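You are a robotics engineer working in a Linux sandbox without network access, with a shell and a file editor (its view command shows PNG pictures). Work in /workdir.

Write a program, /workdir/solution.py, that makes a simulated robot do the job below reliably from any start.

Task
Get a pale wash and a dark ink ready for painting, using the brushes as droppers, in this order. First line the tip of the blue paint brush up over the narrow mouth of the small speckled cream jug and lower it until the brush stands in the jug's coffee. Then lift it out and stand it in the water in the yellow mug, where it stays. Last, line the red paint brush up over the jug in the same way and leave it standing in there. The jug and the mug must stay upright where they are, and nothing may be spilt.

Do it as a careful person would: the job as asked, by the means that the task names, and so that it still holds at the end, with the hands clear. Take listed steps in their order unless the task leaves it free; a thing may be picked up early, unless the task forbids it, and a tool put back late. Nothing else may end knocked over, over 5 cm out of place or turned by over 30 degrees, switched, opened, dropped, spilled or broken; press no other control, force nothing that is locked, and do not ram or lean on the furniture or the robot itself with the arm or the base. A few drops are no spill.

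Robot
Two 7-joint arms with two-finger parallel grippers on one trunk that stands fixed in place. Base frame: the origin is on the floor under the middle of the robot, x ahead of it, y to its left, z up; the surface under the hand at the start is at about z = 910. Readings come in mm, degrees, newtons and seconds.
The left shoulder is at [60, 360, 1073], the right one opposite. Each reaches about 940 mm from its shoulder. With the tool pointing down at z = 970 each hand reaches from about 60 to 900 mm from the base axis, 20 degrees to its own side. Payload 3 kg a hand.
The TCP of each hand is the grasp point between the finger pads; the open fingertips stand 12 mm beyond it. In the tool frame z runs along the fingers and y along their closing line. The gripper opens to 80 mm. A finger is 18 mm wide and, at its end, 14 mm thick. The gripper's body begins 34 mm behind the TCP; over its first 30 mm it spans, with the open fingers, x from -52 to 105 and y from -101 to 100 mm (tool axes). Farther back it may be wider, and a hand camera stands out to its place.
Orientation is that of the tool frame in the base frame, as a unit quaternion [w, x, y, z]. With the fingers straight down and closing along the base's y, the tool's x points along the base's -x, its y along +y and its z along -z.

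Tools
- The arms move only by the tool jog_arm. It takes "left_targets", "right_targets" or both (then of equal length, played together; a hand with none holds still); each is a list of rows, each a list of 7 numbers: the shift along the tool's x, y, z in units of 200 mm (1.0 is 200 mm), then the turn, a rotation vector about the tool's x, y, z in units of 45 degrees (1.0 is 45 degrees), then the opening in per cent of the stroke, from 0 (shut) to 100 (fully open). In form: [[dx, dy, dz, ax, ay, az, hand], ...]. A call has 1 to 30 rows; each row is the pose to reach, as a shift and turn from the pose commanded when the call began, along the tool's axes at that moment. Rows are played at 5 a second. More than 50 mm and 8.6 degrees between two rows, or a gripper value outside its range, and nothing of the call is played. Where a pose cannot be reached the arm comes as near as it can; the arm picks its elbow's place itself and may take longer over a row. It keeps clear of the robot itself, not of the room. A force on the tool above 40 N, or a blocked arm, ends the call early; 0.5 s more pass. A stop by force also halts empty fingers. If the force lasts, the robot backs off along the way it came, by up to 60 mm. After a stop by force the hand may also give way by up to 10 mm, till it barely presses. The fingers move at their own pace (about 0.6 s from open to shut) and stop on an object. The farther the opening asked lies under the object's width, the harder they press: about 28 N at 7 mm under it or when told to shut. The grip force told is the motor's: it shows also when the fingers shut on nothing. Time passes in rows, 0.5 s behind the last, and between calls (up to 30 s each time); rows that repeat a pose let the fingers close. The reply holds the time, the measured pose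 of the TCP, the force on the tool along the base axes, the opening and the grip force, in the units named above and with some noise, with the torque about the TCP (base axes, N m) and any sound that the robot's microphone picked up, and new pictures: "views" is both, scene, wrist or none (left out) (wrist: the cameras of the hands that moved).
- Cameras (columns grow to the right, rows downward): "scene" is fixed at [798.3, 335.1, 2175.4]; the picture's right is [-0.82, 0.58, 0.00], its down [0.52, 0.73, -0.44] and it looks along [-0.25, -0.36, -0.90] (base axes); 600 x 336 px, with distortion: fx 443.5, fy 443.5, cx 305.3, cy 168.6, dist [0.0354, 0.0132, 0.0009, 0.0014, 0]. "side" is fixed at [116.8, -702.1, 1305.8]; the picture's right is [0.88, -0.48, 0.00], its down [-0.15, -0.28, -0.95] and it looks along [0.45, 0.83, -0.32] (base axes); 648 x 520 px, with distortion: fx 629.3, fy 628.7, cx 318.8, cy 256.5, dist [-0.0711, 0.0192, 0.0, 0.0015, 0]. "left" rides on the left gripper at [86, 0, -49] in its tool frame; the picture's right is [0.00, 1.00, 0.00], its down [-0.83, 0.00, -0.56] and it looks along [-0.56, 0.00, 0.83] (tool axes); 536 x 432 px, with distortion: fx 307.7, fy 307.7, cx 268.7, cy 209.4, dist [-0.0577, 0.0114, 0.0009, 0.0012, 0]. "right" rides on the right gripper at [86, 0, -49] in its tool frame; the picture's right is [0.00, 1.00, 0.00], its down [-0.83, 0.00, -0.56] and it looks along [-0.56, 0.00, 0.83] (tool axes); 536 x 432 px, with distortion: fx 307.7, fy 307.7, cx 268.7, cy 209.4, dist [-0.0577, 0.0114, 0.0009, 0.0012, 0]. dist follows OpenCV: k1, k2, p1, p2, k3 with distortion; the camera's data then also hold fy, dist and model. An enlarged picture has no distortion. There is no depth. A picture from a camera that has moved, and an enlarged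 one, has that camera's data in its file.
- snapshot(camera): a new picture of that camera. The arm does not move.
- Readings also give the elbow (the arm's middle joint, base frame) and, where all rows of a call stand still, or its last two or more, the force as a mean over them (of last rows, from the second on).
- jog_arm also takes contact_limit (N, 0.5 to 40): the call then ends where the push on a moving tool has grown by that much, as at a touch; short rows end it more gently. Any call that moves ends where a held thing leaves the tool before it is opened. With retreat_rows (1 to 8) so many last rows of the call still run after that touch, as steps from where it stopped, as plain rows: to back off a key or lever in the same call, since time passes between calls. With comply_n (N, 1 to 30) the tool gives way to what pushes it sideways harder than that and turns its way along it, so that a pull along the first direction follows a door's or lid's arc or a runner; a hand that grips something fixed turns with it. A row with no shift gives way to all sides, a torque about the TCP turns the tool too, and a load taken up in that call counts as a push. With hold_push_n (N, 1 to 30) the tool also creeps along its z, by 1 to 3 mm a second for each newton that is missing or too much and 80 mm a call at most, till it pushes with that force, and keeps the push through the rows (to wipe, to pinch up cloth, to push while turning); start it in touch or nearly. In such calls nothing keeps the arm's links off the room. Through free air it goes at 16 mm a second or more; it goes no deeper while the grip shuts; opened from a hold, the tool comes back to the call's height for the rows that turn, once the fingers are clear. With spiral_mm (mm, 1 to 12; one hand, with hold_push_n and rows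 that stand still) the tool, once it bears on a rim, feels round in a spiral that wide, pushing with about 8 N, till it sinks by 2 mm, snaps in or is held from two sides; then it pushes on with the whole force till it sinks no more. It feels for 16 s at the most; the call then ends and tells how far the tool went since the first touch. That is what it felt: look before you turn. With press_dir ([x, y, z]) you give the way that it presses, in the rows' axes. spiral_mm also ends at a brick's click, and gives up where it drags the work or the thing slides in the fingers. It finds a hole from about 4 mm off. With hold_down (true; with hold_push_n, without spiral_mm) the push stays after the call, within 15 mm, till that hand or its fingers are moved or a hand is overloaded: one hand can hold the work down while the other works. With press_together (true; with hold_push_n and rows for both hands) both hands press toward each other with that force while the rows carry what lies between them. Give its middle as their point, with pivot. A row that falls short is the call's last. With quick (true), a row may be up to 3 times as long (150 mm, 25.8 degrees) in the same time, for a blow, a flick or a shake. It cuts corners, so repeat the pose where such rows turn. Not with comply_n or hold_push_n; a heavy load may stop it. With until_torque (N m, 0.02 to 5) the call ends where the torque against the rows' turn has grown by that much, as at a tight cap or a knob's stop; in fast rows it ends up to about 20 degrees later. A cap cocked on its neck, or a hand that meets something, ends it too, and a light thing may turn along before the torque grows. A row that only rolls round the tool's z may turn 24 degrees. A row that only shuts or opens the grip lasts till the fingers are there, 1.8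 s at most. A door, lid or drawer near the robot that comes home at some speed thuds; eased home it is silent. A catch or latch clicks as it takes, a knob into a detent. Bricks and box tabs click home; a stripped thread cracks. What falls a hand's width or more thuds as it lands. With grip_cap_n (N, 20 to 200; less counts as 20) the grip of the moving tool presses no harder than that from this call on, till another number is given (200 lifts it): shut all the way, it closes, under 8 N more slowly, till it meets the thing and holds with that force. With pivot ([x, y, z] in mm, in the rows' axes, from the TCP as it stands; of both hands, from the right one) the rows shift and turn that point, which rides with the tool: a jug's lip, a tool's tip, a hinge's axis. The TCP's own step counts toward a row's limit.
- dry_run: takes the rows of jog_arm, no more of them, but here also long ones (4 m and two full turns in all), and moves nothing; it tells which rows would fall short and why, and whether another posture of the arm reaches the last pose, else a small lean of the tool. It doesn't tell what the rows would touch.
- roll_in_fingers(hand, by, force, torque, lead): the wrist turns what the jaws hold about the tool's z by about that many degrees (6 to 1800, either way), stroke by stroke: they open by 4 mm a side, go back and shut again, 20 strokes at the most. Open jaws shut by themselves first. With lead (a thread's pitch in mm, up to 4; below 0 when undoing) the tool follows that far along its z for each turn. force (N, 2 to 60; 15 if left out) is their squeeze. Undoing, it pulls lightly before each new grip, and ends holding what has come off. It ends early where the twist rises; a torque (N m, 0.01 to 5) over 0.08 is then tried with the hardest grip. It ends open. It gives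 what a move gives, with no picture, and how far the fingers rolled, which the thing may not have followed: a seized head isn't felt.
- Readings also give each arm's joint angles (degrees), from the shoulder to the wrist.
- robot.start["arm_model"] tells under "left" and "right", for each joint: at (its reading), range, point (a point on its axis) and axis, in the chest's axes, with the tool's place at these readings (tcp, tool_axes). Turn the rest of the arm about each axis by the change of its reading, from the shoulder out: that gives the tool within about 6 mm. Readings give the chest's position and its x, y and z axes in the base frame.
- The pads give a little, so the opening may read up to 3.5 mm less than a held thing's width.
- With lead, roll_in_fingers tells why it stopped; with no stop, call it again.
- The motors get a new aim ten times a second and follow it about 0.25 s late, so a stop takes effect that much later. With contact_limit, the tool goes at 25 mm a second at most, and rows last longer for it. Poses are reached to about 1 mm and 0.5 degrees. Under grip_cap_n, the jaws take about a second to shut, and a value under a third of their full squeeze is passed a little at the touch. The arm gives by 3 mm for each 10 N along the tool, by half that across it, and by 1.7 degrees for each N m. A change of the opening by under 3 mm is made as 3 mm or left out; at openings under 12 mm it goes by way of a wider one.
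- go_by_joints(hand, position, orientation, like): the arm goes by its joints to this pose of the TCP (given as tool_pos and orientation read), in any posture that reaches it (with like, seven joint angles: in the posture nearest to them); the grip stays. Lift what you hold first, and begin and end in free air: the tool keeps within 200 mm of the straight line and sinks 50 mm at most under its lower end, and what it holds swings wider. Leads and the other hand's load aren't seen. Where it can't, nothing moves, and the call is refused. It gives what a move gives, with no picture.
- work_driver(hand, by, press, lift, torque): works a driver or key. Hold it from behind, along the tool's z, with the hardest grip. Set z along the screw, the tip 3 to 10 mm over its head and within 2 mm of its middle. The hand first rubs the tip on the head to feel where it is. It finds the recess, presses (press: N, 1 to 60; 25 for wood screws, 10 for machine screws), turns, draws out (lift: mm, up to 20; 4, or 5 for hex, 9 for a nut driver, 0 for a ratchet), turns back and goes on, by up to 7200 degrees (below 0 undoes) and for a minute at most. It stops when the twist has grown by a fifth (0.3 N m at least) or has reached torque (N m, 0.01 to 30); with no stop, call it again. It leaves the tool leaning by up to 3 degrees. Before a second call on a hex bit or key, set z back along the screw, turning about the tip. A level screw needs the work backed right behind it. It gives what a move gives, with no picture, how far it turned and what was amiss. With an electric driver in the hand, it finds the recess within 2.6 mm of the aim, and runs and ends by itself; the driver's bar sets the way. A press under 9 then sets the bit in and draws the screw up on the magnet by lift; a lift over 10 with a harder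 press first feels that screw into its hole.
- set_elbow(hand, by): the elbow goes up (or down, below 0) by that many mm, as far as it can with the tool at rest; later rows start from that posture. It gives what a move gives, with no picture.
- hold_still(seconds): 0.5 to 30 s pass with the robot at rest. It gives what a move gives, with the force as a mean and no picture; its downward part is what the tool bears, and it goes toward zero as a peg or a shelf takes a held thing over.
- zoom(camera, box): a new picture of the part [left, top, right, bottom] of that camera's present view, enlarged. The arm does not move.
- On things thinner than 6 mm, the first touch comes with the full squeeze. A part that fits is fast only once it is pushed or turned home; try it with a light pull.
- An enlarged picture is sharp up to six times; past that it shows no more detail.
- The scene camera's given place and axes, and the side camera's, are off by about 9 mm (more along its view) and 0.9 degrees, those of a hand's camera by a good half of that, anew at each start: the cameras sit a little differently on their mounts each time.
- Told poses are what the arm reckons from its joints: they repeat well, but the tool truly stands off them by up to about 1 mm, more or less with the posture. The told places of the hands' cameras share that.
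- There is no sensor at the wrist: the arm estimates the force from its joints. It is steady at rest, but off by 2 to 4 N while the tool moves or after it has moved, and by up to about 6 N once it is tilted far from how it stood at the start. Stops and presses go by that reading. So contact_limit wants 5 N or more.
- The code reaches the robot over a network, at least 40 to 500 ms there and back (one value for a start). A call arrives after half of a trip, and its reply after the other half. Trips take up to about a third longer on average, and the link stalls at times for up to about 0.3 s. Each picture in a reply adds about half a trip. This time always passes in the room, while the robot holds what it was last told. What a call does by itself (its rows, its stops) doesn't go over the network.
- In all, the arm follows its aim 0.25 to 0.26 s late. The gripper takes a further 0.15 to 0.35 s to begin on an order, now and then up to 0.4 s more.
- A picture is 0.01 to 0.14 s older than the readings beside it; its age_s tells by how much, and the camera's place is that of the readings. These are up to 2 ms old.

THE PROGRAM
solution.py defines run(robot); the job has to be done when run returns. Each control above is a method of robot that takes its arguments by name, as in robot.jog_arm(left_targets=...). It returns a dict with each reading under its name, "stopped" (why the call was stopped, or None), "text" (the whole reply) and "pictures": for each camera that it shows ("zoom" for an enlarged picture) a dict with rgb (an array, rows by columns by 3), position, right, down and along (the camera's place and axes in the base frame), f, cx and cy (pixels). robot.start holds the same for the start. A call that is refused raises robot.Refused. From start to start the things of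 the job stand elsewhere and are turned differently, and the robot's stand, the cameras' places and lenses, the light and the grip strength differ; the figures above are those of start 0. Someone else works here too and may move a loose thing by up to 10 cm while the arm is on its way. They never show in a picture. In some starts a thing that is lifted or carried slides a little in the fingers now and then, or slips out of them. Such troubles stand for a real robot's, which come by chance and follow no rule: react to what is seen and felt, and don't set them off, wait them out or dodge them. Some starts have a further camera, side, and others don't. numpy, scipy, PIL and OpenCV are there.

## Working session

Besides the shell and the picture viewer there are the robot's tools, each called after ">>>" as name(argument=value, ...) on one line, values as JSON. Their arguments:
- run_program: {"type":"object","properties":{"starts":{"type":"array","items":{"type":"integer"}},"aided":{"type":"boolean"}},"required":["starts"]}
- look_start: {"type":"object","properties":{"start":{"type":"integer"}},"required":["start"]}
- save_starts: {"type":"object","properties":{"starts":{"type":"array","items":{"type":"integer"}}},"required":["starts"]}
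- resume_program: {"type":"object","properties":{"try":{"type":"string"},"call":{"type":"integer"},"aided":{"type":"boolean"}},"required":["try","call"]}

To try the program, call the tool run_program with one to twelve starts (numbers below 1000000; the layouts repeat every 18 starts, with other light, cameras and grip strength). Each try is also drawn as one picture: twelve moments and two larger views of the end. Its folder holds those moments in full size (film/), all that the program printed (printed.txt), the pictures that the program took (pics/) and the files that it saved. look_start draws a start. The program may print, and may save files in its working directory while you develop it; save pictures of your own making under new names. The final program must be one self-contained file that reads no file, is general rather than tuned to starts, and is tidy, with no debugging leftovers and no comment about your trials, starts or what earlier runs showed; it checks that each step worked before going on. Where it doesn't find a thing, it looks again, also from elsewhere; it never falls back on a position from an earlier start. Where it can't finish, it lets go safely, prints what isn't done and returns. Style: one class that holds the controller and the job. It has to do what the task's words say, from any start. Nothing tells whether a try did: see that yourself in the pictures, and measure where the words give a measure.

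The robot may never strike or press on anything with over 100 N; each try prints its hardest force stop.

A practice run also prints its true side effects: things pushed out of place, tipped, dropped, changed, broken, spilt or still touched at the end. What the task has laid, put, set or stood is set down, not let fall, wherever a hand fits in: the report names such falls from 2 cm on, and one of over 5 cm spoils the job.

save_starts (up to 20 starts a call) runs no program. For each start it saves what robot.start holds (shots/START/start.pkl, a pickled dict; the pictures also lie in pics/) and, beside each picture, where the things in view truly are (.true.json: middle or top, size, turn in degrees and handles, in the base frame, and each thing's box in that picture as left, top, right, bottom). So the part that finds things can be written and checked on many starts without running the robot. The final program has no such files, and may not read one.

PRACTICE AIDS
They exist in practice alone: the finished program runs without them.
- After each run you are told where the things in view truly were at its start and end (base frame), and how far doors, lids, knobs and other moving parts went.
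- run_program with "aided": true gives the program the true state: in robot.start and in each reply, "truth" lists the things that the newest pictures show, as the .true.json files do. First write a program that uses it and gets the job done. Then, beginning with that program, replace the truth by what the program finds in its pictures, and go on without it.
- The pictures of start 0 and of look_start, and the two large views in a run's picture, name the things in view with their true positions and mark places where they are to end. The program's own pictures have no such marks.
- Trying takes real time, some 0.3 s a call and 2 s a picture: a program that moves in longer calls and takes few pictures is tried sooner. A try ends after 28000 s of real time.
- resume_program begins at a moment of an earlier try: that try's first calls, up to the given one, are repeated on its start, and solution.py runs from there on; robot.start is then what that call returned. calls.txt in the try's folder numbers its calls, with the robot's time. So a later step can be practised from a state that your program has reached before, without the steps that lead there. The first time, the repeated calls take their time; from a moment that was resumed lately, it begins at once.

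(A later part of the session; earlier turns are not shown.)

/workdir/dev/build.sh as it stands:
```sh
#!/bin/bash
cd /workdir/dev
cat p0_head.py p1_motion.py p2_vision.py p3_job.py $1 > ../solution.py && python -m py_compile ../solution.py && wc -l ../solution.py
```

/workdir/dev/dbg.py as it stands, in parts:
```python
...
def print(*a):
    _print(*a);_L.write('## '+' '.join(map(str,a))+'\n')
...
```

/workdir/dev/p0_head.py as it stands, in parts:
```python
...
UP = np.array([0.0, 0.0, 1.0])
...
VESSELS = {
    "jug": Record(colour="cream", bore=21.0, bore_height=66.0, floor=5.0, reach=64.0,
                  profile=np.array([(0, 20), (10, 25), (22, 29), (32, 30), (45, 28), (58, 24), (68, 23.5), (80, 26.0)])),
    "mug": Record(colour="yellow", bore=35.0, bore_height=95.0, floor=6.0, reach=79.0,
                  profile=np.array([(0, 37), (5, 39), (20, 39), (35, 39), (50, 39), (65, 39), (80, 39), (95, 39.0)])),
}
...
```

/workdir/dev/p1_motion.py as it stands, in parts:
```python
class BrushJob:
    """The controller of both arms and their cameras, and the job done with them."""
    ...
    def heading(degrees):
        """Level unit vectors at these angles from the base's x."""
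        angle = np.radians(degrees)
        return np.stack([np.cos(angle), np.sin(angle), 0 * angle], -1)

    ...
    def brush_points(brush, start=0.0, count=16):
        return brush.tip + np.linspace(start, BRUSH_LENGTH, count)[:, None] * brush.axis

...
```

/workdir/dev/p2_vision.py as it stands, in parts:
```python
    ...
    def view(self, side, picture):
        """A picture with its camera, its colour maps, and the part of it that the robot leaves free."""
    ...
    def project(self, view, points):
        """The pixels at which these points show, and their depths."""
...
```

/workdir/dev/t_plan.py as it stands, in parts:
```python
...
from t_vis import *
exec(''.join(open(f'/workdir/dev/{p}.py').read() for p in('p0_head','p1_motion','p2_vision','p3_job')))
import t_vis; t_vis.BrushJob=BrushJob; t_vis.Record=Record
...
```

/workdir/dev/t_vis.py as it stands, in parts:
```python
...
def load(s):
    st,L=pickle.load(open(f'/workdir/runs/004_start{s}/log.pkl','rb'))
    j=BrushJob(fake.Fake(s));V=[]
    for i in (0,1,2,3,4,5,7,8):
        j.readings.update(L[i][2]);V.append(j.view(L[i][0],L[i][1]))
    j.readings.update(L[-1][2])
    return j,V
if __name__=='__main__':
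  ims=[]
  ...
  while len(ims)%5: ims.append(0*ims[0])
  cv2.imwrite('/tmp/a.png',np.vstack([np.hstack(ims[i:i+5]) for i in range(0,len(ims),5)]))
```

```bash
cd /workdir && grep -v '   pic\|^[0-9]* travel.*True' runs/005_start0/dbg.txt | cut -c1-330
```

```text
37 find_lying([8] blue [710. -20.] [330. 420.] 1.50) -> {tip=[781.9 -29.1 913.5] vessel=None axis=[-88.1 -47.4   0. ]} 
37 find_lying([8] red [710. -20.] [330. 420.] 1.50) -> {tip=[ 611.5 -230.2  913.5] vessel=None axis=[-97.1 -24.1   0. ]} 
37 survey() -> None jug:{centre=[546. -42. 910.] mapped=True} mug:{centre=[526. 134. 910.] mapped=True} blue:{tip=[781.9 -29.1 913.5] vessel=None axis=[-88.1 -47.4   0. ]} red:{tip=[ 611.5 -230.2  913.5] vessel=None axis=[-97.1 -24.1   0. ]} left:[-1.5  1.5 -8.9  0.   0.2 -0. ] right:[ 2.  -5.8  7.4  0.1 -0.3  0.1]
plan gap 18.0 {side=right cost=3.88 facing=[-0. -0. -1.] hold=[3] q=[ 23.  16.   1. 103.   1.  51.  -5.]}
44 grip(right 34.00) -> 33.90 
47 vessels_in_place([2] None) -> True jug:{centre=[546. -42. 910.] mapped=True} mug:{centre=[526. 134. 910.] mapped=True}
47 find_lying([1] blue [682.  -82.9 913.5] [2] 0.80) -> {tip=[783.2 -25.6 913.5] vessel=None axis=[-88.  -47.5   0. ]} 
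54 slide(right [2]) -> True at [669.4 -87.6 932.6] err [-0.5  0.2 -0.7] F [-1.6, -0.3, 0.9] 
56 slide(right [1]) -> True at [668.8 -87.4 923.6] err [ 0.1 -0.   0.3] F [-1.5, -1.0, -0.5] 
58 grip(right 0) -> 4.50 
61 slide(right [1]) -> True at [ 668.2  -87.6 1048.2] err [0.7 0.2 0.7] F [0.0, 1.4, -0.2] 
63 take(blue jug) -> True 
plan gap 18.0 {side=right cost=1.53 facing=[-0.5  0.9  0. ] q=[  2.  14.  10. 104.  70. 100.  59.]}
72 watch(left jug [..]) -> True [ 634.9   66.  1153. ]
73 slide(right [1]) -> True at [ 551.2  -51.5 1168.5] err [-0.   0.5 -0.5] F [-2.9, -1.5, -0.4] 
74 vessels_in_place([1] jug) -> True jug:{centre=[545.5 -43.5 910. ] mapped=True} mug:{centre=[526. 134. 910.] mapped=True}
74 find_held({side=left}) -> True {side=right tip=[-124.1    0.    28.8] axis=[ 98.8   0.  -15.4]} tip [ 547.7  -45.4 1041.2] mid [ 546.8  -43.9 1133.7]
        T {'name': 'paint brush', 'centre': [546.0, -42.0, 1135.0], 'size': [185.0, 7.0, 7.0], 'yaw': 123.0, 'tilt': 89, 'foot_top_z': [1042.0, 1227.0]}
        T {'name': 'small coffee jug', 'centre': [529.0, -46.0, 950.0], 'size': [92.0, 60.0, 80.0], 'yaw': -174.0, 'tilt': 0, 'foot_top_z': [910.0, 990.0], 'handles': [[486.0, -50.0, 961.0]]}
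        T {'name': 'mug', 'centre': [542.0, 134.0, 957.0], 'size': [116.0, 78.0, 95.0], 'yaw': 8.0, 'tilt': 0, 'foot_top_z': [910.0, 1005.0], 'handles': [[595.0, 141.0, 965.0]]}
        T {'name': 'paint brush', 'centre': [521.0, -255.0, 913.0], 'size': [185.0, 7.0, 7.0], 'yaw': -165.0, 'tilt': 1, 'foot_top_z': [908.0, 919.0]}
76 slide(right [1]) -> True at [ 550.6  -51.7 1165.4] err [-0.4  0.1 -0.3] F [-2.2, -2.1, 0.3] 
78 vessels_in_place([1] jug) -> True jug:{centre=[545.5 -44.  910. ] mapped=True} mug:{centre=[526. 134. 910.] mapped=True}
78 find_held({side=left}) -> True {side=right tip=[-123.5    0.    28.5] axis=[ 98.8  -0.  -15.3]} tip [ 546.3  -44.  1038.8] mid [ 546.   -43.7 1131.3]
        T {'name': 'paint brush', 'centre': [545.0, -42.0, 1132.0], 'size': [185.0, 7.0, 7.0], 'yaw': -91.0, 'tilt': 90, 'foot_top_z': [1039.0, 1224.0]}
        T {'name': 'small coffee jug', 'centre': [529.0, -46.0, 950.0], 'size': [92.0, 60.0, 80.0], 'yaw': -174.0, 'tilt': 0, 'foot_top_z': [910.0, 990.0], 'handles': [[486.0, -50.0, 961.0]]}
        T {'name': 'mug', 'centre': [542.0, 134.0, 957.0], 'size': [116.0, 78.0, 95.0], 'yaw': 8.0, 'tilt': 0, 'foot_top_z': [910.0, 1005.0], 'handles': [[595.0, 141.0, 965.0]]}
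        T {'name': 'paint brush', 'centre': [521.0, -255.0, 913.0], 'size': [185.0, 7.0, 7.0], 'yaw': -165.0, 'tilt': 1, 'foot_top_z': [908.0, 919.0]}
78 line_up(jug [-0.5  0.9  0. ] 0) -> True 
81 slide(right [1]) -> True at [ 549.6  -51.8 1101.3] err [ 0.5 -0.2  0.1] F [-1.8, -2.7, 1.6] 
83 vessels_in_place([1] jug) -> True jug:{centre=[545.5 -44.5 910. ] mapped=True} mug:{centre=[526. 134. 910.] mapped=True}
83 find_held({side=left}) -> True {side=right tip=[-123.4   -0.    29.4] axis=[ 98.7  -0.  -15.9]} tip [545.  -43.5 974.9] mid [ 545.   -43.7 1067.4]
        T {'name': 'paint brush', 'centre': [544.0, -42.0, 1068.0], 'size': [185.0, 7.0, 7.0], 'yaw': -93.0, 'tilt': 90, 'foot_top_z': [975.0, 1160.0]}
        T {'name': 'small coffee jug', 'centre': [529.0, -46.0, 950.0], 'size': [92.0, 60.0, 80.0], 'yaw': -174.0, 'tilt': 0, 'foot_top_z': [910.0, 990.0], 'handles': [[486.0, -50.0, 961.0]]}
        T {'name': 'mug', 'centre': [542.0, 134.0, 957.0], 'size': [116.0, 78.0, 95.0], 'yaw': 8.0, 'tilt': 0, 'foot_top_z': [910.0, 1005.0], 'handles': [[595.0, 141.0, 965.0]]}
        T {'name': 'paint brush', 'centre': [521.0, -255.0, 913.0], 'size': [185.0, 7.0, 7.0], 'yaw': -165.0, 'tilt': 1, 'foot_top_z': [908.0, 919.0]}
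83 line_up(jug [-0.5  0.9  0. ] 1) -> True 
86 slide(right [1]) -> True at [ 550.1  -52.4 1051.2] err [ 0.1 -0.2  0.3] F [-3.7, -3.5, 0.4] 
90 slide(right [1]) -> True at [ 536.1  -29.1 1042.4] err [ 0.3  0.4 -0.3] F [-2.6, -3.4, 1.0] 
92 grip(right 34.00) -> 34.30 
95 slide(right [2]) -> True at [ 566.5  -81.5 1115.4] err [0.1 0.4 0.6] F [-2.3, -3.2, -0.4] 
95 find_standing([2] blue jug) -> {tip=[555.5 -65.1 915. ] vessel=jug axis=[-22.5  41.8  88. ]} 
95 stand(jug) -> True 
## The blue brush stands in the jug.
plan gap 18.0 {side=right cost=3.68 facing=[-0.7  0.5 -0.4] hold=[3] q=[ 15.  24.  12.  77.  22. 103.  71.]}
106 grip(right 34.00) -> 34.30 
119 watch(left jug [..]) -> True [ 390.1  -67.1 1130. ]
119 vessels_in_place([2] jug) -> True jug:{centre=[545.5 -43.5 910. ] mapped=True} mug:{centre=[526. 134. 910.] mapped=True}
119 find_standing([2] blue jug) -> {tip=[555.9 -64.8 915. ] vessel=jug axis=[-22.5  42.   87.9]} 
124 slide(right [2]) -> True at [ 559.7  -21.7 1091.6] err [ 0.9 -0.3  0.3] F [1.4, -3.4, -0.9] 
127 slide(right [1]) -> True at [ 526.2   -7.3 1039.5] err [-0.3  0.2 -0.5] F [0.3, -3.8, -0.8] 
129 grip(right 0) -> 4.50 
134 slide(right [2]) -> True at [ 546.4  -45.  1178. ] err [0.7 0.3 0. ] F [0.7, -3.4, 0.3] 
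135 take(blue mug) -> True 
plan gap 18.0 {side=right cost=1.69 facing=[-0.7  0.7  0. ] q=[ 7. 31. 34. 77. 43. 87. 77.]}
148 watch(left mug [..]) -> True [ 564.5  268.  1152.6]
149 slide(right [1]) -> True at [ 527.7  132.5 1177.7] err [-0.3  0.1  0.3] F [-1.3, -3.0, -0.1] 
151 vessels_in_place([1] mug) -> True jug:{centre=[545.5 -43.5 910. ] mapped=True} mug:{centre=[526.  131.5 910. ] mapped=True}
151 find_held({side=left}) -> True {side=right tip=[-117.6   -0.    70.8] axis=[ 86.4   0.  -50.3]} tip [ 526.6  134.  1040.4] mid [ 526.4  133.9 1132.9]
        T {'name': 'paint brush', 'centre': [525.0, 136.0, 1134.0], 'size': [185.0, 7.0, 7.0], 'yaw': -102.0, 'tilt': 90, 'foot_top_z': [1041.0, 1226.0]}
        T {'name': 'small coffee jug', 'centre': [529.0, -46.0, 950.0], 'size': [92.0, 60.0, 80.0], 'yaw': -174.0, 'tilt': 0, 'foot_top_z': [910.0, 990.0], 'handles': [[486.0, -50.0, 961.0]]}
        T {'name': 'mug', 'centre': [542.0, 134.0, 957.0], 'size': [116.0, 78.0, 95.0], 'yaw': 8.0, 'tilt': 0, 'foot_top_z': [910.0, 1005.0], 'handles': [[595.0, 141.0, 965.0]]}
        T {'name': 'paint brush', 'centre': [521.0, -255.0, 913.0], 'size': [185.0, 7.0, 7.0], 'yaw': -165.0, 'tilt': 1, 'foot_top_z': [908.0, 919.0]}
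152 slide(right [1]) -> True at [ 527.7  130.2 1175.9] err [-0.3 -0.1 -0.6] F [-1.8, -3.5, -0.2] 
154 vessels_in_place([1] mug) -> True jug:{centre=[545.5 -43.5 910. ] mapped=True} mug:{centre=[526. 130. 910.] mapped=True}
154 find_held({side=left}) -> True {side=right tip=[-117.6    0.    70.9] axis=[ 86.4  -0.  -50.3]} tip [ 526.2  131.8 1038.6] mid [ 526.   131.8 1131.1]
        T {'name': 'paint brush', 'centre': [525.0, 134.0, 1132.0], 'size': [185.0, 7.0, 7.0], 'yaw': -103.0, 'tilt': 90, 'foot_top_z': [1039.0, 1224.0]}
        T {'name': 'small coffee jug', 'centre': [529.0, -46.0, 950.0], 'size': [92.0, 60.0, 80.0], 'yaw': -174.0, 'tilt': 0, 'foot_top_z': [910.0, 990.0], 'handles': [[486.0, -50.0, 961.0]]}
        T {'name': 'mug', 'centre': [542.0, 134.0, 957.0], 'size': [116.0, 78.0, 95.0], 'yaw': 8.0, 'tilt': 0, 'foot_top_z': [910.0, 1005.0], 'handles': [[595.0, 141.0, 965.0]]}
        T {'name': 'paint brush', 'centre': [521.0, -255.0, 913.0], 'size': [185.0, 7.0, 7.0], 'yaw': -165.0, 'tilt': 1, 'foot_top_z': [908.0, 919.0]}
154 line_up(mug [-0.7  0.7  0. ] 0) -> True 
157 slide(right [1]) -> True at [ 526.7  128.2 1127.4] err [ 0.8  0.3 -0.1] F [-0.1, -3.5, 0.7] 
159 vessels_in_place([1] mug) -> True jug:{centre=[545.5 -43.5 910. ] mapped=True} mug:{centre=[526.  129.5 910. ] mapped=True}
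159 find_held({side=left}) -> True {side=right tip=[-118.5    0.    70.8] axis=[ 86.5  -0.  -50.1]} tip [525.9 129.4 989.4] mid [ 525.5  129.5 1081.9]
        T {'name': 'paint brush', 'centre': [524.0, 132.0, 1083.0], 'size': [185.0, 7.0, 7.0], 'yaw': -103.0, 'tilt': 90, 'foot_top_z': [991.0, 1176.0]}
        T {'name': 'small coffee jug', 'centre': [529.0, -46.0, 950.0], 'size': [92.0, 60.0, 80.0], 'yaw': -174.0, 'tilt': 0, 'foot_top_z': [910.0, 990.0], 'handles': [[486.0, -50.0, 961.0]]}
        T {'name': 'mug', 'centre': [542.0, 134.0, 957.0], 'size': [116.0, 78.0, 95.0], 'yaw': 8.0, 'tilt': 0, 'foot_top_z': [910.0, 1005.0], 'handles': [[595.0, 141.0, 965.0]]}
        T {'name': 'paint brush', 'centre': [521.0, -255.0, 913.0], 'size': [185.0, 7.0, 7.0], 'yaw': -165.0, 'tilt': 1, 'foot_top_z': [908.0, 919.0]}
159 line_up(mug [-0.7  0.7  0. ] 1) -> True 
162 slide(right [1]) -> True at [ 527.2  128.4 1063.9] err [ 0.2 -0.3  0.1] F [-1.2, -3.2, -0.3] 
167 slide(right [1]) -> True at [ 498.7  157.  1050.5] err [-0.2 -0.  -0.5] F [-0.2, -3.0, 0.8] 
169 grip(right 34.00) -> 34.60 
172 slide(right [2]) -> True at [ 530.   125.3 1147.1] err [-0.3  0.5  0.6] F [-0.6, -2.0, -0.9] 
172 find_standing([2] blue mug) -> {tip=[552.5 105.4 916. ] vessel=mug axis=[-43.3  42.2  79.6]} 
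172 stand(mug) -> True 
## The blue brush stands in the mug.
plan gap 18.0 {side=left cost=4.50 facing=[-0. -0. -1.] hold=[3] q=[ 39.  41.  32.  69. -42.  74. -91.]}
184 grip(left 34.00) -> 33.90 
190 vessels_in_place([2] None) -> True jug:{centre=[545.5 -43.5 910. ] mapped=True} mug:{centre=[526.  129.5 910. ] mapped=True}
190 find_lying([1] red [ 501.3 -257.5  913.5] [2] 0.80) -> {tip=[ 612.4 -233.8  913.5] vessel=None axis=[-97.  -24.5   0. ]} 
197 slide(left [2]) -> True at [ 496.5 -262.3  933.6] err [-0.5 -0.9 -0.7] F [1.4, -1.2, 3.8] 
199 slide(left [1]) -> True at [ 496.5 -263.3  925.2] err [-0.5  0.1 -0.3] F [0.3, -1.6, 4.5] 
201 grip(left 0) -> 4.50 
STOP jog_arm stopped in row 8 (left hand): the held thing left the tool; the commanded pose is now the measured one
203 slide(left [1]) -> False at [ 495.5 -263.1 1005.9] err [ 0.5 -0.1 44. ] F [-0.1, -0.8, 3.4] stopped in row 8 (left hand): the held thing left the tool; the commanded pose is now the measured one
## The red brush is not in the fingers.
206 grip(left 34.00) -> 33.90 
208 slide(left [1]) -> True at [ 495.6 -263.2 1049.9] err [ 0.4  0.  -0. ] F [0.2, -1.6, 3.6] 
208 take(red jug) -> False 
208 travel(left [  9.6 -10.6  -3.6  96.1   5.1  84.5 -77. ]) -> False 
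208 travel(left [-21.4  15.8  25.7  62.   13.4 116.3 -37. ]) -> False 
208 travel(left [-16.5  18.   -0.8  74.   53.7 121.7  19. ]) -> False 
208 travel(left [  9.6 -10.6  -3.6  96.1   5.1  84.5 -77. ]) -> False 
254 find_lying([8] blue [710. -20.] [330. 420.] 1.50) -> {tip=[496.9 389.  913.5] vessel=None axis=[ 19.6 -98.1   0. ]} 
254 find_lying([8] red [710. -20.] [330. 420.] 1.50) -> {tip=[ 590.8 -240.3  913.5] vessel=None axis=[-97.4 -22.5   0. ]} 
254 survey() -> None jug:{centre=[546. -41. 910.] mapped=True} mug:{centre=[527. 134. 910.] mapped=True} blue:{tip=[496.9 389.  913.5] vessel=None axis=[ 19.6 -98.1   0. ]} red:{tip=[ 590.8 -240.3  913.5] vessel=None axis=[-97.4 -22.5   0. ]} left:[-1.4  2.6 -7.2  0.2  0.2  0.1] right:[ 2.9 -6.   9.2  0.1 -0.4  0.2]
plan gap 18.0 {side=left cost=4.46 facing=[-0. -0. -1.] hold=[3] q=[ 57.  37.   5.  71. -24.  68. -98.]}
261 grip(left 34.00) -> 33.90 
261 travel(left [ 56.7  36.7   5.   71.  -23.9  68.3 -98.3]) -> False 
261 take(red jug) -> False 
285 find_lying([8] blue [710. -20.] [330. 420.] 1.50) -> {tip=[359.9 351.7 913.5] vessel=None axis=[ 61.3 -79.    0. ]} 
285 find_lying([8] red [710. -20.] [330. 420.] 1.50) -> {tip=[ 591.7 -242.   913.5] vessel=None axis=[-97.4 -22.7   0. ]} 
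285 survey() -> None jug:{centre=[545. -43. 910.] mapped=True} mug:{centre=[525. 131. 910.] mapped=True} blue:{tip=[359.9 351.7 913.5] vessel=None axis=[ 61.3 -79.    0. ]} red:{tip=[ 591.7 -242.   913.5] vessel=None axis=[-97.4 -22.7   0. ]} left:[-3.2  4.1 -9.6  0.3  0.3 -0.2] right:[ 1.1 -6.2  7.5  0.1 -0.2 -0.1]
plan gap 18.0 {side=right cost=9.92 facing=[-0. -0. -1.] hold=[3] q=[ -35.  -16.   36.  135. -151.  -32.  -31.]}
292 grip(right 34.00) -> 34.60 
299 vessels_in_place([2] None) -> True jug:{centre=[545. -43. 910.] mapped=True} mug:{centre=[525. 131. 910.] mapped=True}
299 find_lying([1] red [ 481.2 -267.8  913.5] [2] 0.80) -> {tip=[ 591.8 -242.4  913.5] vessel=None axis=[-97.3 -23.3   0. ]} 
306 slide(right [2]) -> True at [ 464.4 -272.9  933. ] err [1.  0.2 0.4] F [-0.7, 1.5, 1.3] 
308 slide(right [1]) -> True at [ 465.3 -273.3  925. ] err [0.1 0.6 0.4] F [-0.6, 2.1, -0.6] 
310 grip(right 0) -> 4.20 
313 slide(right [1]) -> True at [ 466.1 -272.3 1050.7] err [-0.7 -0.4 -0.3] F [-0.3, 1.2, -1.4] 
314 take(red jug) -> True 
plan gap 18.0 {side=right cost=2.45 facing=[-0.5  0.9  0. ] q=[ -19.   11.   37.  103.   51.   87. -114.]}
REFUSED go_by_joints it found no way there; nothing moved
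314 travel(right [ -19.2   11.    36.9  103.3   51.4   87.4 -114. ]) -> False 
314 stand(jug) -> False 
REFUSED go_by_joints it found no way there; nothing moved
314 travel(right [  -2.5  -23.2    7.   114.1    9.1   64.9 -101. ]) -> False 
REFUSED go_by_joints it found no way there; nothing moved
314 travel(right [  7.1   1.4  -4.4  79.2  10.6 101.4 -61. ]) -> False 
REFUSED go_by_joints it found no way there; nothing moved
318 travel(right [  25.3  -36.4  -16.7  134.3    0.3   38.2 -125. ]) -> False 
REFUSED go_by_joints it found no way there; nothing moved
318 travel(right [  -2.5  -23.2    7.   114.1    9.1   64.9 -101. ]) -> False 
REFUSED go_by_joints it found no way there; nothing moved
318 travel(right [  7.1   1.4  -4.4  79.2  10.6 101.4 -61. ]) -> False 
REFUSED go_by_joints it found no way there; nothing moved
318 travel(right [ 44.6 -27.3 -29.  114.  -13.2  65.5 -85. ]) -> False 
REFUSED go_by_joints it found no way there; nothing moved
335 travel(right [  -2.5  -23.2    7.   114.1    9.1   64.9 -101. ]) -> False 
REFUSED go_by_joints it found no way there; nothing moved
335 travel(right [  7.1   1.4  -4.4  79.2  10.6 101.4 -61. ]) -> False 
REFUSED go_by_joints it found no way there; nothing moved
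335 travel(right [ 44.6 -27.3 -29.  114.  -13.2  65.5 -85. ]) -> False 
REFUSED go_by_joints it found no way there; nothing moved
335 travel(right [  -2.5  -23.2    7.   114.1    9.1   64.9 -101. ]) -> False 
REFUSED go_by_joints it found no way there; nothing moved
335 travel(right [  7.1   1.4  -4.4  79.2  10.6 101.4 -61. ]) -> False 
REFUSED go_by_joints it found no way there; nothing moved
335 travel(right [ 44.6 -27.3 -29.  114.  -13.2  65.5 -85. ]) -> False 
REFUSED go_by_joints it found no way there; nothing moved
335 travel(right [ -11.1   11.5   35.2   78.3  -12.3   67.4 -117. ]) -> False 
353 find_lying([8] blue [710. -20.] [330. 420.] 1.50) -> {tip=[505.8 373.9 913.5] vessel=None axis=[ 17.4 -98.5   0. ]} 
353 survey() -> None jug:{centre=[546. -42. 910.] mapped=True} mug:{centre=[528. 132. 910.] mapped=True} blue:{tip=[505.8 373.9 913.5] vessel=None axis=[ 17.4 -98.5   0. ]} left:[-2.6  2.2 -7.8  0.1  0.3 -0.1] right:[ 0.7 -6.   9.4  0.1 -0.1  0.1]
plan gap 18.0 {side=right cost=1.82 facing=[-0.7  0.7  0. ] q=[  -1.   19.   19.   89.   46.  102. -119.]}
363 watch(left jug [..]) -> True [ 625.9   73.5 1151.5]
364 slide(right [1]) -> True at [ 554.1  -50.  1167.9] err [ 0.3 -0.4  0.1] F [-1.2, -4.4, -1.4] 
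366 vessels_in_place([1] jug) -> True jug:{centre=[545.5 -43.5 910. ] mapped=True} mug:{centre=[528. 132. 910.] mapped=True}
366 find_held({side=left}) -> True {side=right tip=[109.    0.   73.9] axis=[-87.4  -0.  -48.7]} tip [ 547.9  -42.5 1036.4] mid [ 546.5  -42.  1128.9]
        T {'name': 'paint brush', 'centre': [508.0, 147.0, 991.0], 'size': [185.0, 7.0, 7.0], 'yaw': 137.0, 'tilt': 62, 'foot_top_z': [914.0, 1068.0]}
        T {'name': 'small coffee jug', 'centre': [529.0, -46.0, 950.0], 'size': [92.0, 60.0, 80.0], 'yaw': -174.0, 'tilt': 0, 'foot_top_z': [910.0, 990.0], 'handles': [[486.0, -50.0, 961.0]]}
        T {'name': 'mug', 'centre': [542.0, 134.0, 957.0], 'size': [116.0, 78.0, 95.0], 'yaw': 8.0, 'tilt': 0, 'foot_top_z': [910.0, 1005.0], 'handles': [[595.0, 141.0, 965.0]]}
        T {'name': 'paint brush', 'centre': [546.0, -41.0, 1130.0], 'size': [185.0, 7.0, 7.0], 'yaw': 164.0, 'tilt': 90, 'foot_top_z': [1037.0, 1222.0]}
366 line_up(jug [-0.7  0.7  0. ] 0) -> True 
370 slide(right [1]) -> True at [ 552.9  -52.2 1106.1] err [0.8 0.5 0.1] F [-1.7, -2.6, 0.8] 
372 vessels_in_place([1] jug) -> True jug:{centre=[545.5 -44.  910. ] mapped=True} mug:{centre=[528. 132. 910.] mapped=True}
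372 find_held({side=left}) -> True {side=right tip=[109.8   0.   74.2] axis=[-87.4  -0.  -48.7]} tip [544.7 -44.6 974.3] mid [ 545.1  -44.2 1066.8]
        T {'name': 'paint brush', 'centre': [508.0, 147.0, 991.0], 'size': [185.0, 7.0, 7.0], 'yaw': 137.0, 'tilt': 62, 'foot_top_z': [914.0, 1068.0]}
        T {'name': 'small coffee jug', 'centre': [529.0, -46.0, 950.0], 'size': [92.0, 60.0, 80.0], 'yaw': -174.0, 'tilt': 0, 'foot_top_z': [910.0, 990.0], 'handles': [[486.0, -50.0, 961.0]]}
        T {'name': 'mug', 'centre': [542.0, 134.0, 957.0], 'size': [116.0, 78.0, 95.0], 'yaw': 8.0, 'tilt': 0, 'foot_top_z': [910.0, 1005.0], 'handles': [[595.0, 141.0, 965.0]]}
        T {'name': 'paint brush', 'centre': [544.0, -43.0, 1068.0], 'size': [185.0, 7.0, 7.0], 'yaw': -1.0, 'tilt': 90, 'foot_top_z': [976.0, 1161.0]}
372 line_up(jug [-0.7  0.7  0. ] 1) -> True 
375 slide(right [1]) -> True at [ 553.6  -52.2 1056.5] err [-0.   0.1  0.5] F [-1.1, -3.1, -0.1] 
378 slide(right [1]) -> True at [ 533.8  -31.3 1048.5] err [-0.6 -0.4 -0.7] F [-0.2, -2.4, 0.1] 
380 grip(right 34.00) -> 33.90 
383 slide(right [2]) -> True at [ 567.3  -65.9 1140.8] err [ 0.3 -0.2  0.2] F [-1.7, -2.6, -1.3] 
383 find_standing([2] red jug) -> {tip=[561.9 -60.7 915. ] vessel=jug axis=[-34.6  33.2  87.8]} 
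383 stand(jug) -> True 
## The red brush stands in the jug.
```

View /workdir/runs/005_start0/film.png

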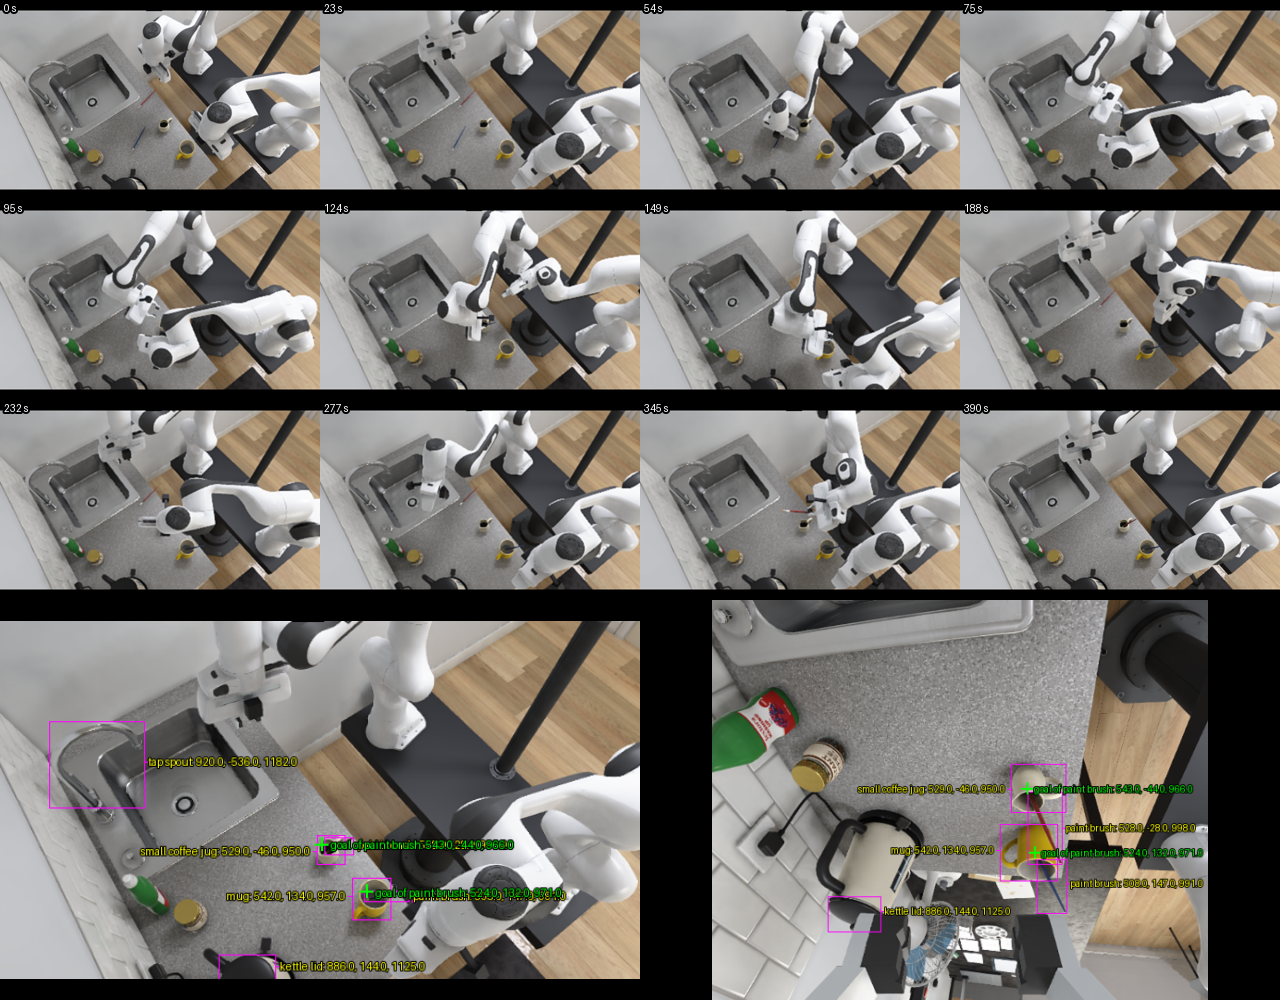

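```bash
cd /workdir/dev && cat > rl.py <<'E'
import sys,time,pickle,json,glob,re;sys.path[:0]=['/workdir','/workdir/dev']
import numpy as np,cv2
np.set_printoptions(precision=1,suppress=True,linewidth=170)
exec(''.join(open(f'/workdir/dev/{p}.py').read() for p in('p0_head','p1_motion','p2_vision','p3_job')))
class R:
    class Refused(Exception): pass
def load(run):
    run=glob.glob(f'/workdir/runs/{run}')[0]
    st,P,clutter,bare=pickle.load(open(run+'/log.pkl','rb'));r=R();r.start=st;j=BrushJob(r);j.clutter,j.bare=clutter,bare;j.P=P;j.dir=run
    return j
def at(j,i):
    side,pic,rd,state=j.P[i];j.readings=dict(rd);j.held,j.vessels,j.brushes,j.mount_error=pickle.loads(pickle.dumps(state));return j.view(side,pic)
def draw(j,i,lines=()):
    v=at(j,i);im=cv2.resize(j.P[i][1]['rgb'][...,::-1],None,fx=1,fy=1).copy()
    def pl(pts,c):
        for p in j.project(v,pts)[0]:
            if np.abs(p).max()<3000: cv2.circle(im,tuple(np.round(p).astype(int).tolist()),1,c,-1)
    for n,ve in j.vessels.items():
        h,r=VESSELS[n].profile[-1];pl(ve.centre+h*UP+r*j.heading(np.arange(0,360,20)),(0,255,0))
    for b in list(j.brushes.values())+list(lines): pl(j.brush_points(b,count=10),(255,0,255))
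    cv2.putText(im,str(i),(5,20),0,.7,(0,255,255),2);return im
def sheet(ims,n=3,out='/tmp/a.png',sc=1):
    ims=list(ims)
    while len(ims)%n: ims.append(0*ims[0])
    cv2.imwrite(out,cv2.resize(np.vstack([np.hstack(ims[i:i+n]) for i in range(0,len(ims),n)]),None,fx=sc,fy=sc,interpolation=cv2.INTER_AREA))
if __name__=='__main__':
    j=load(sys.argv[1]);sheet([draw(j,int(i)) for i in sys.argv[2:]])
E
grep -n 'pic\|find_standing' ../runs/005_start0/dbg.txt | sed -n 9,30p | cut -c1-80; python rl.py 005_start0 10 13 14 15 20 21; python - <<'E'
import pickle
s=pickle.load(open('/workdir/shots/0/start.pkl','rb'));print(s['arm_model']['right']['range'],s['arm_model']['left']['range'])
E
```

```text
25:   pic 8 right
26:   pic 9 left
39:   pic 10 left
47:   pic 11 left
56:   pic 12 left
68:   pic 13 right
69:   pic 14 left
70:95 find_standing([2] blue jug) -> {tip=[555.5 -65.1 915. ] vessel=jug axis=[-
80:   pic 15 right
81:   pic 16 left
83:119 find_standing([2] blue jug) -> {tip=[555.9 -64.8 915. ] vessel=jug axis=[
95:   pic 17 left
103:   pic 18 left
112:   pic 19 left
124:   pic 20 right
125:   pic 21 left
126:172 find_standing([2] blue mug) -> {tip=[552.5 105.4 916. ] vessel=mug axis=
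134:   pic 22 left
135:   pic 23 right
152:   pic 24 left
153:   pic 25 right
155:   pic 26 left
[[-164.0, 164.0], [-99.0, 99.0], [-164.0, 164.0], [6.0, 174.0], [-164.0, 164.0], [-33.0, 179.0], [-209.0, 119.0]] [[-164.0, 164.0], [-99.0, 99.0], [-164.0, 164.0], [6.0, 174.0], [-164.0, 164.0], [-33.0, 179.0], [-209.0, 119.0]]
```

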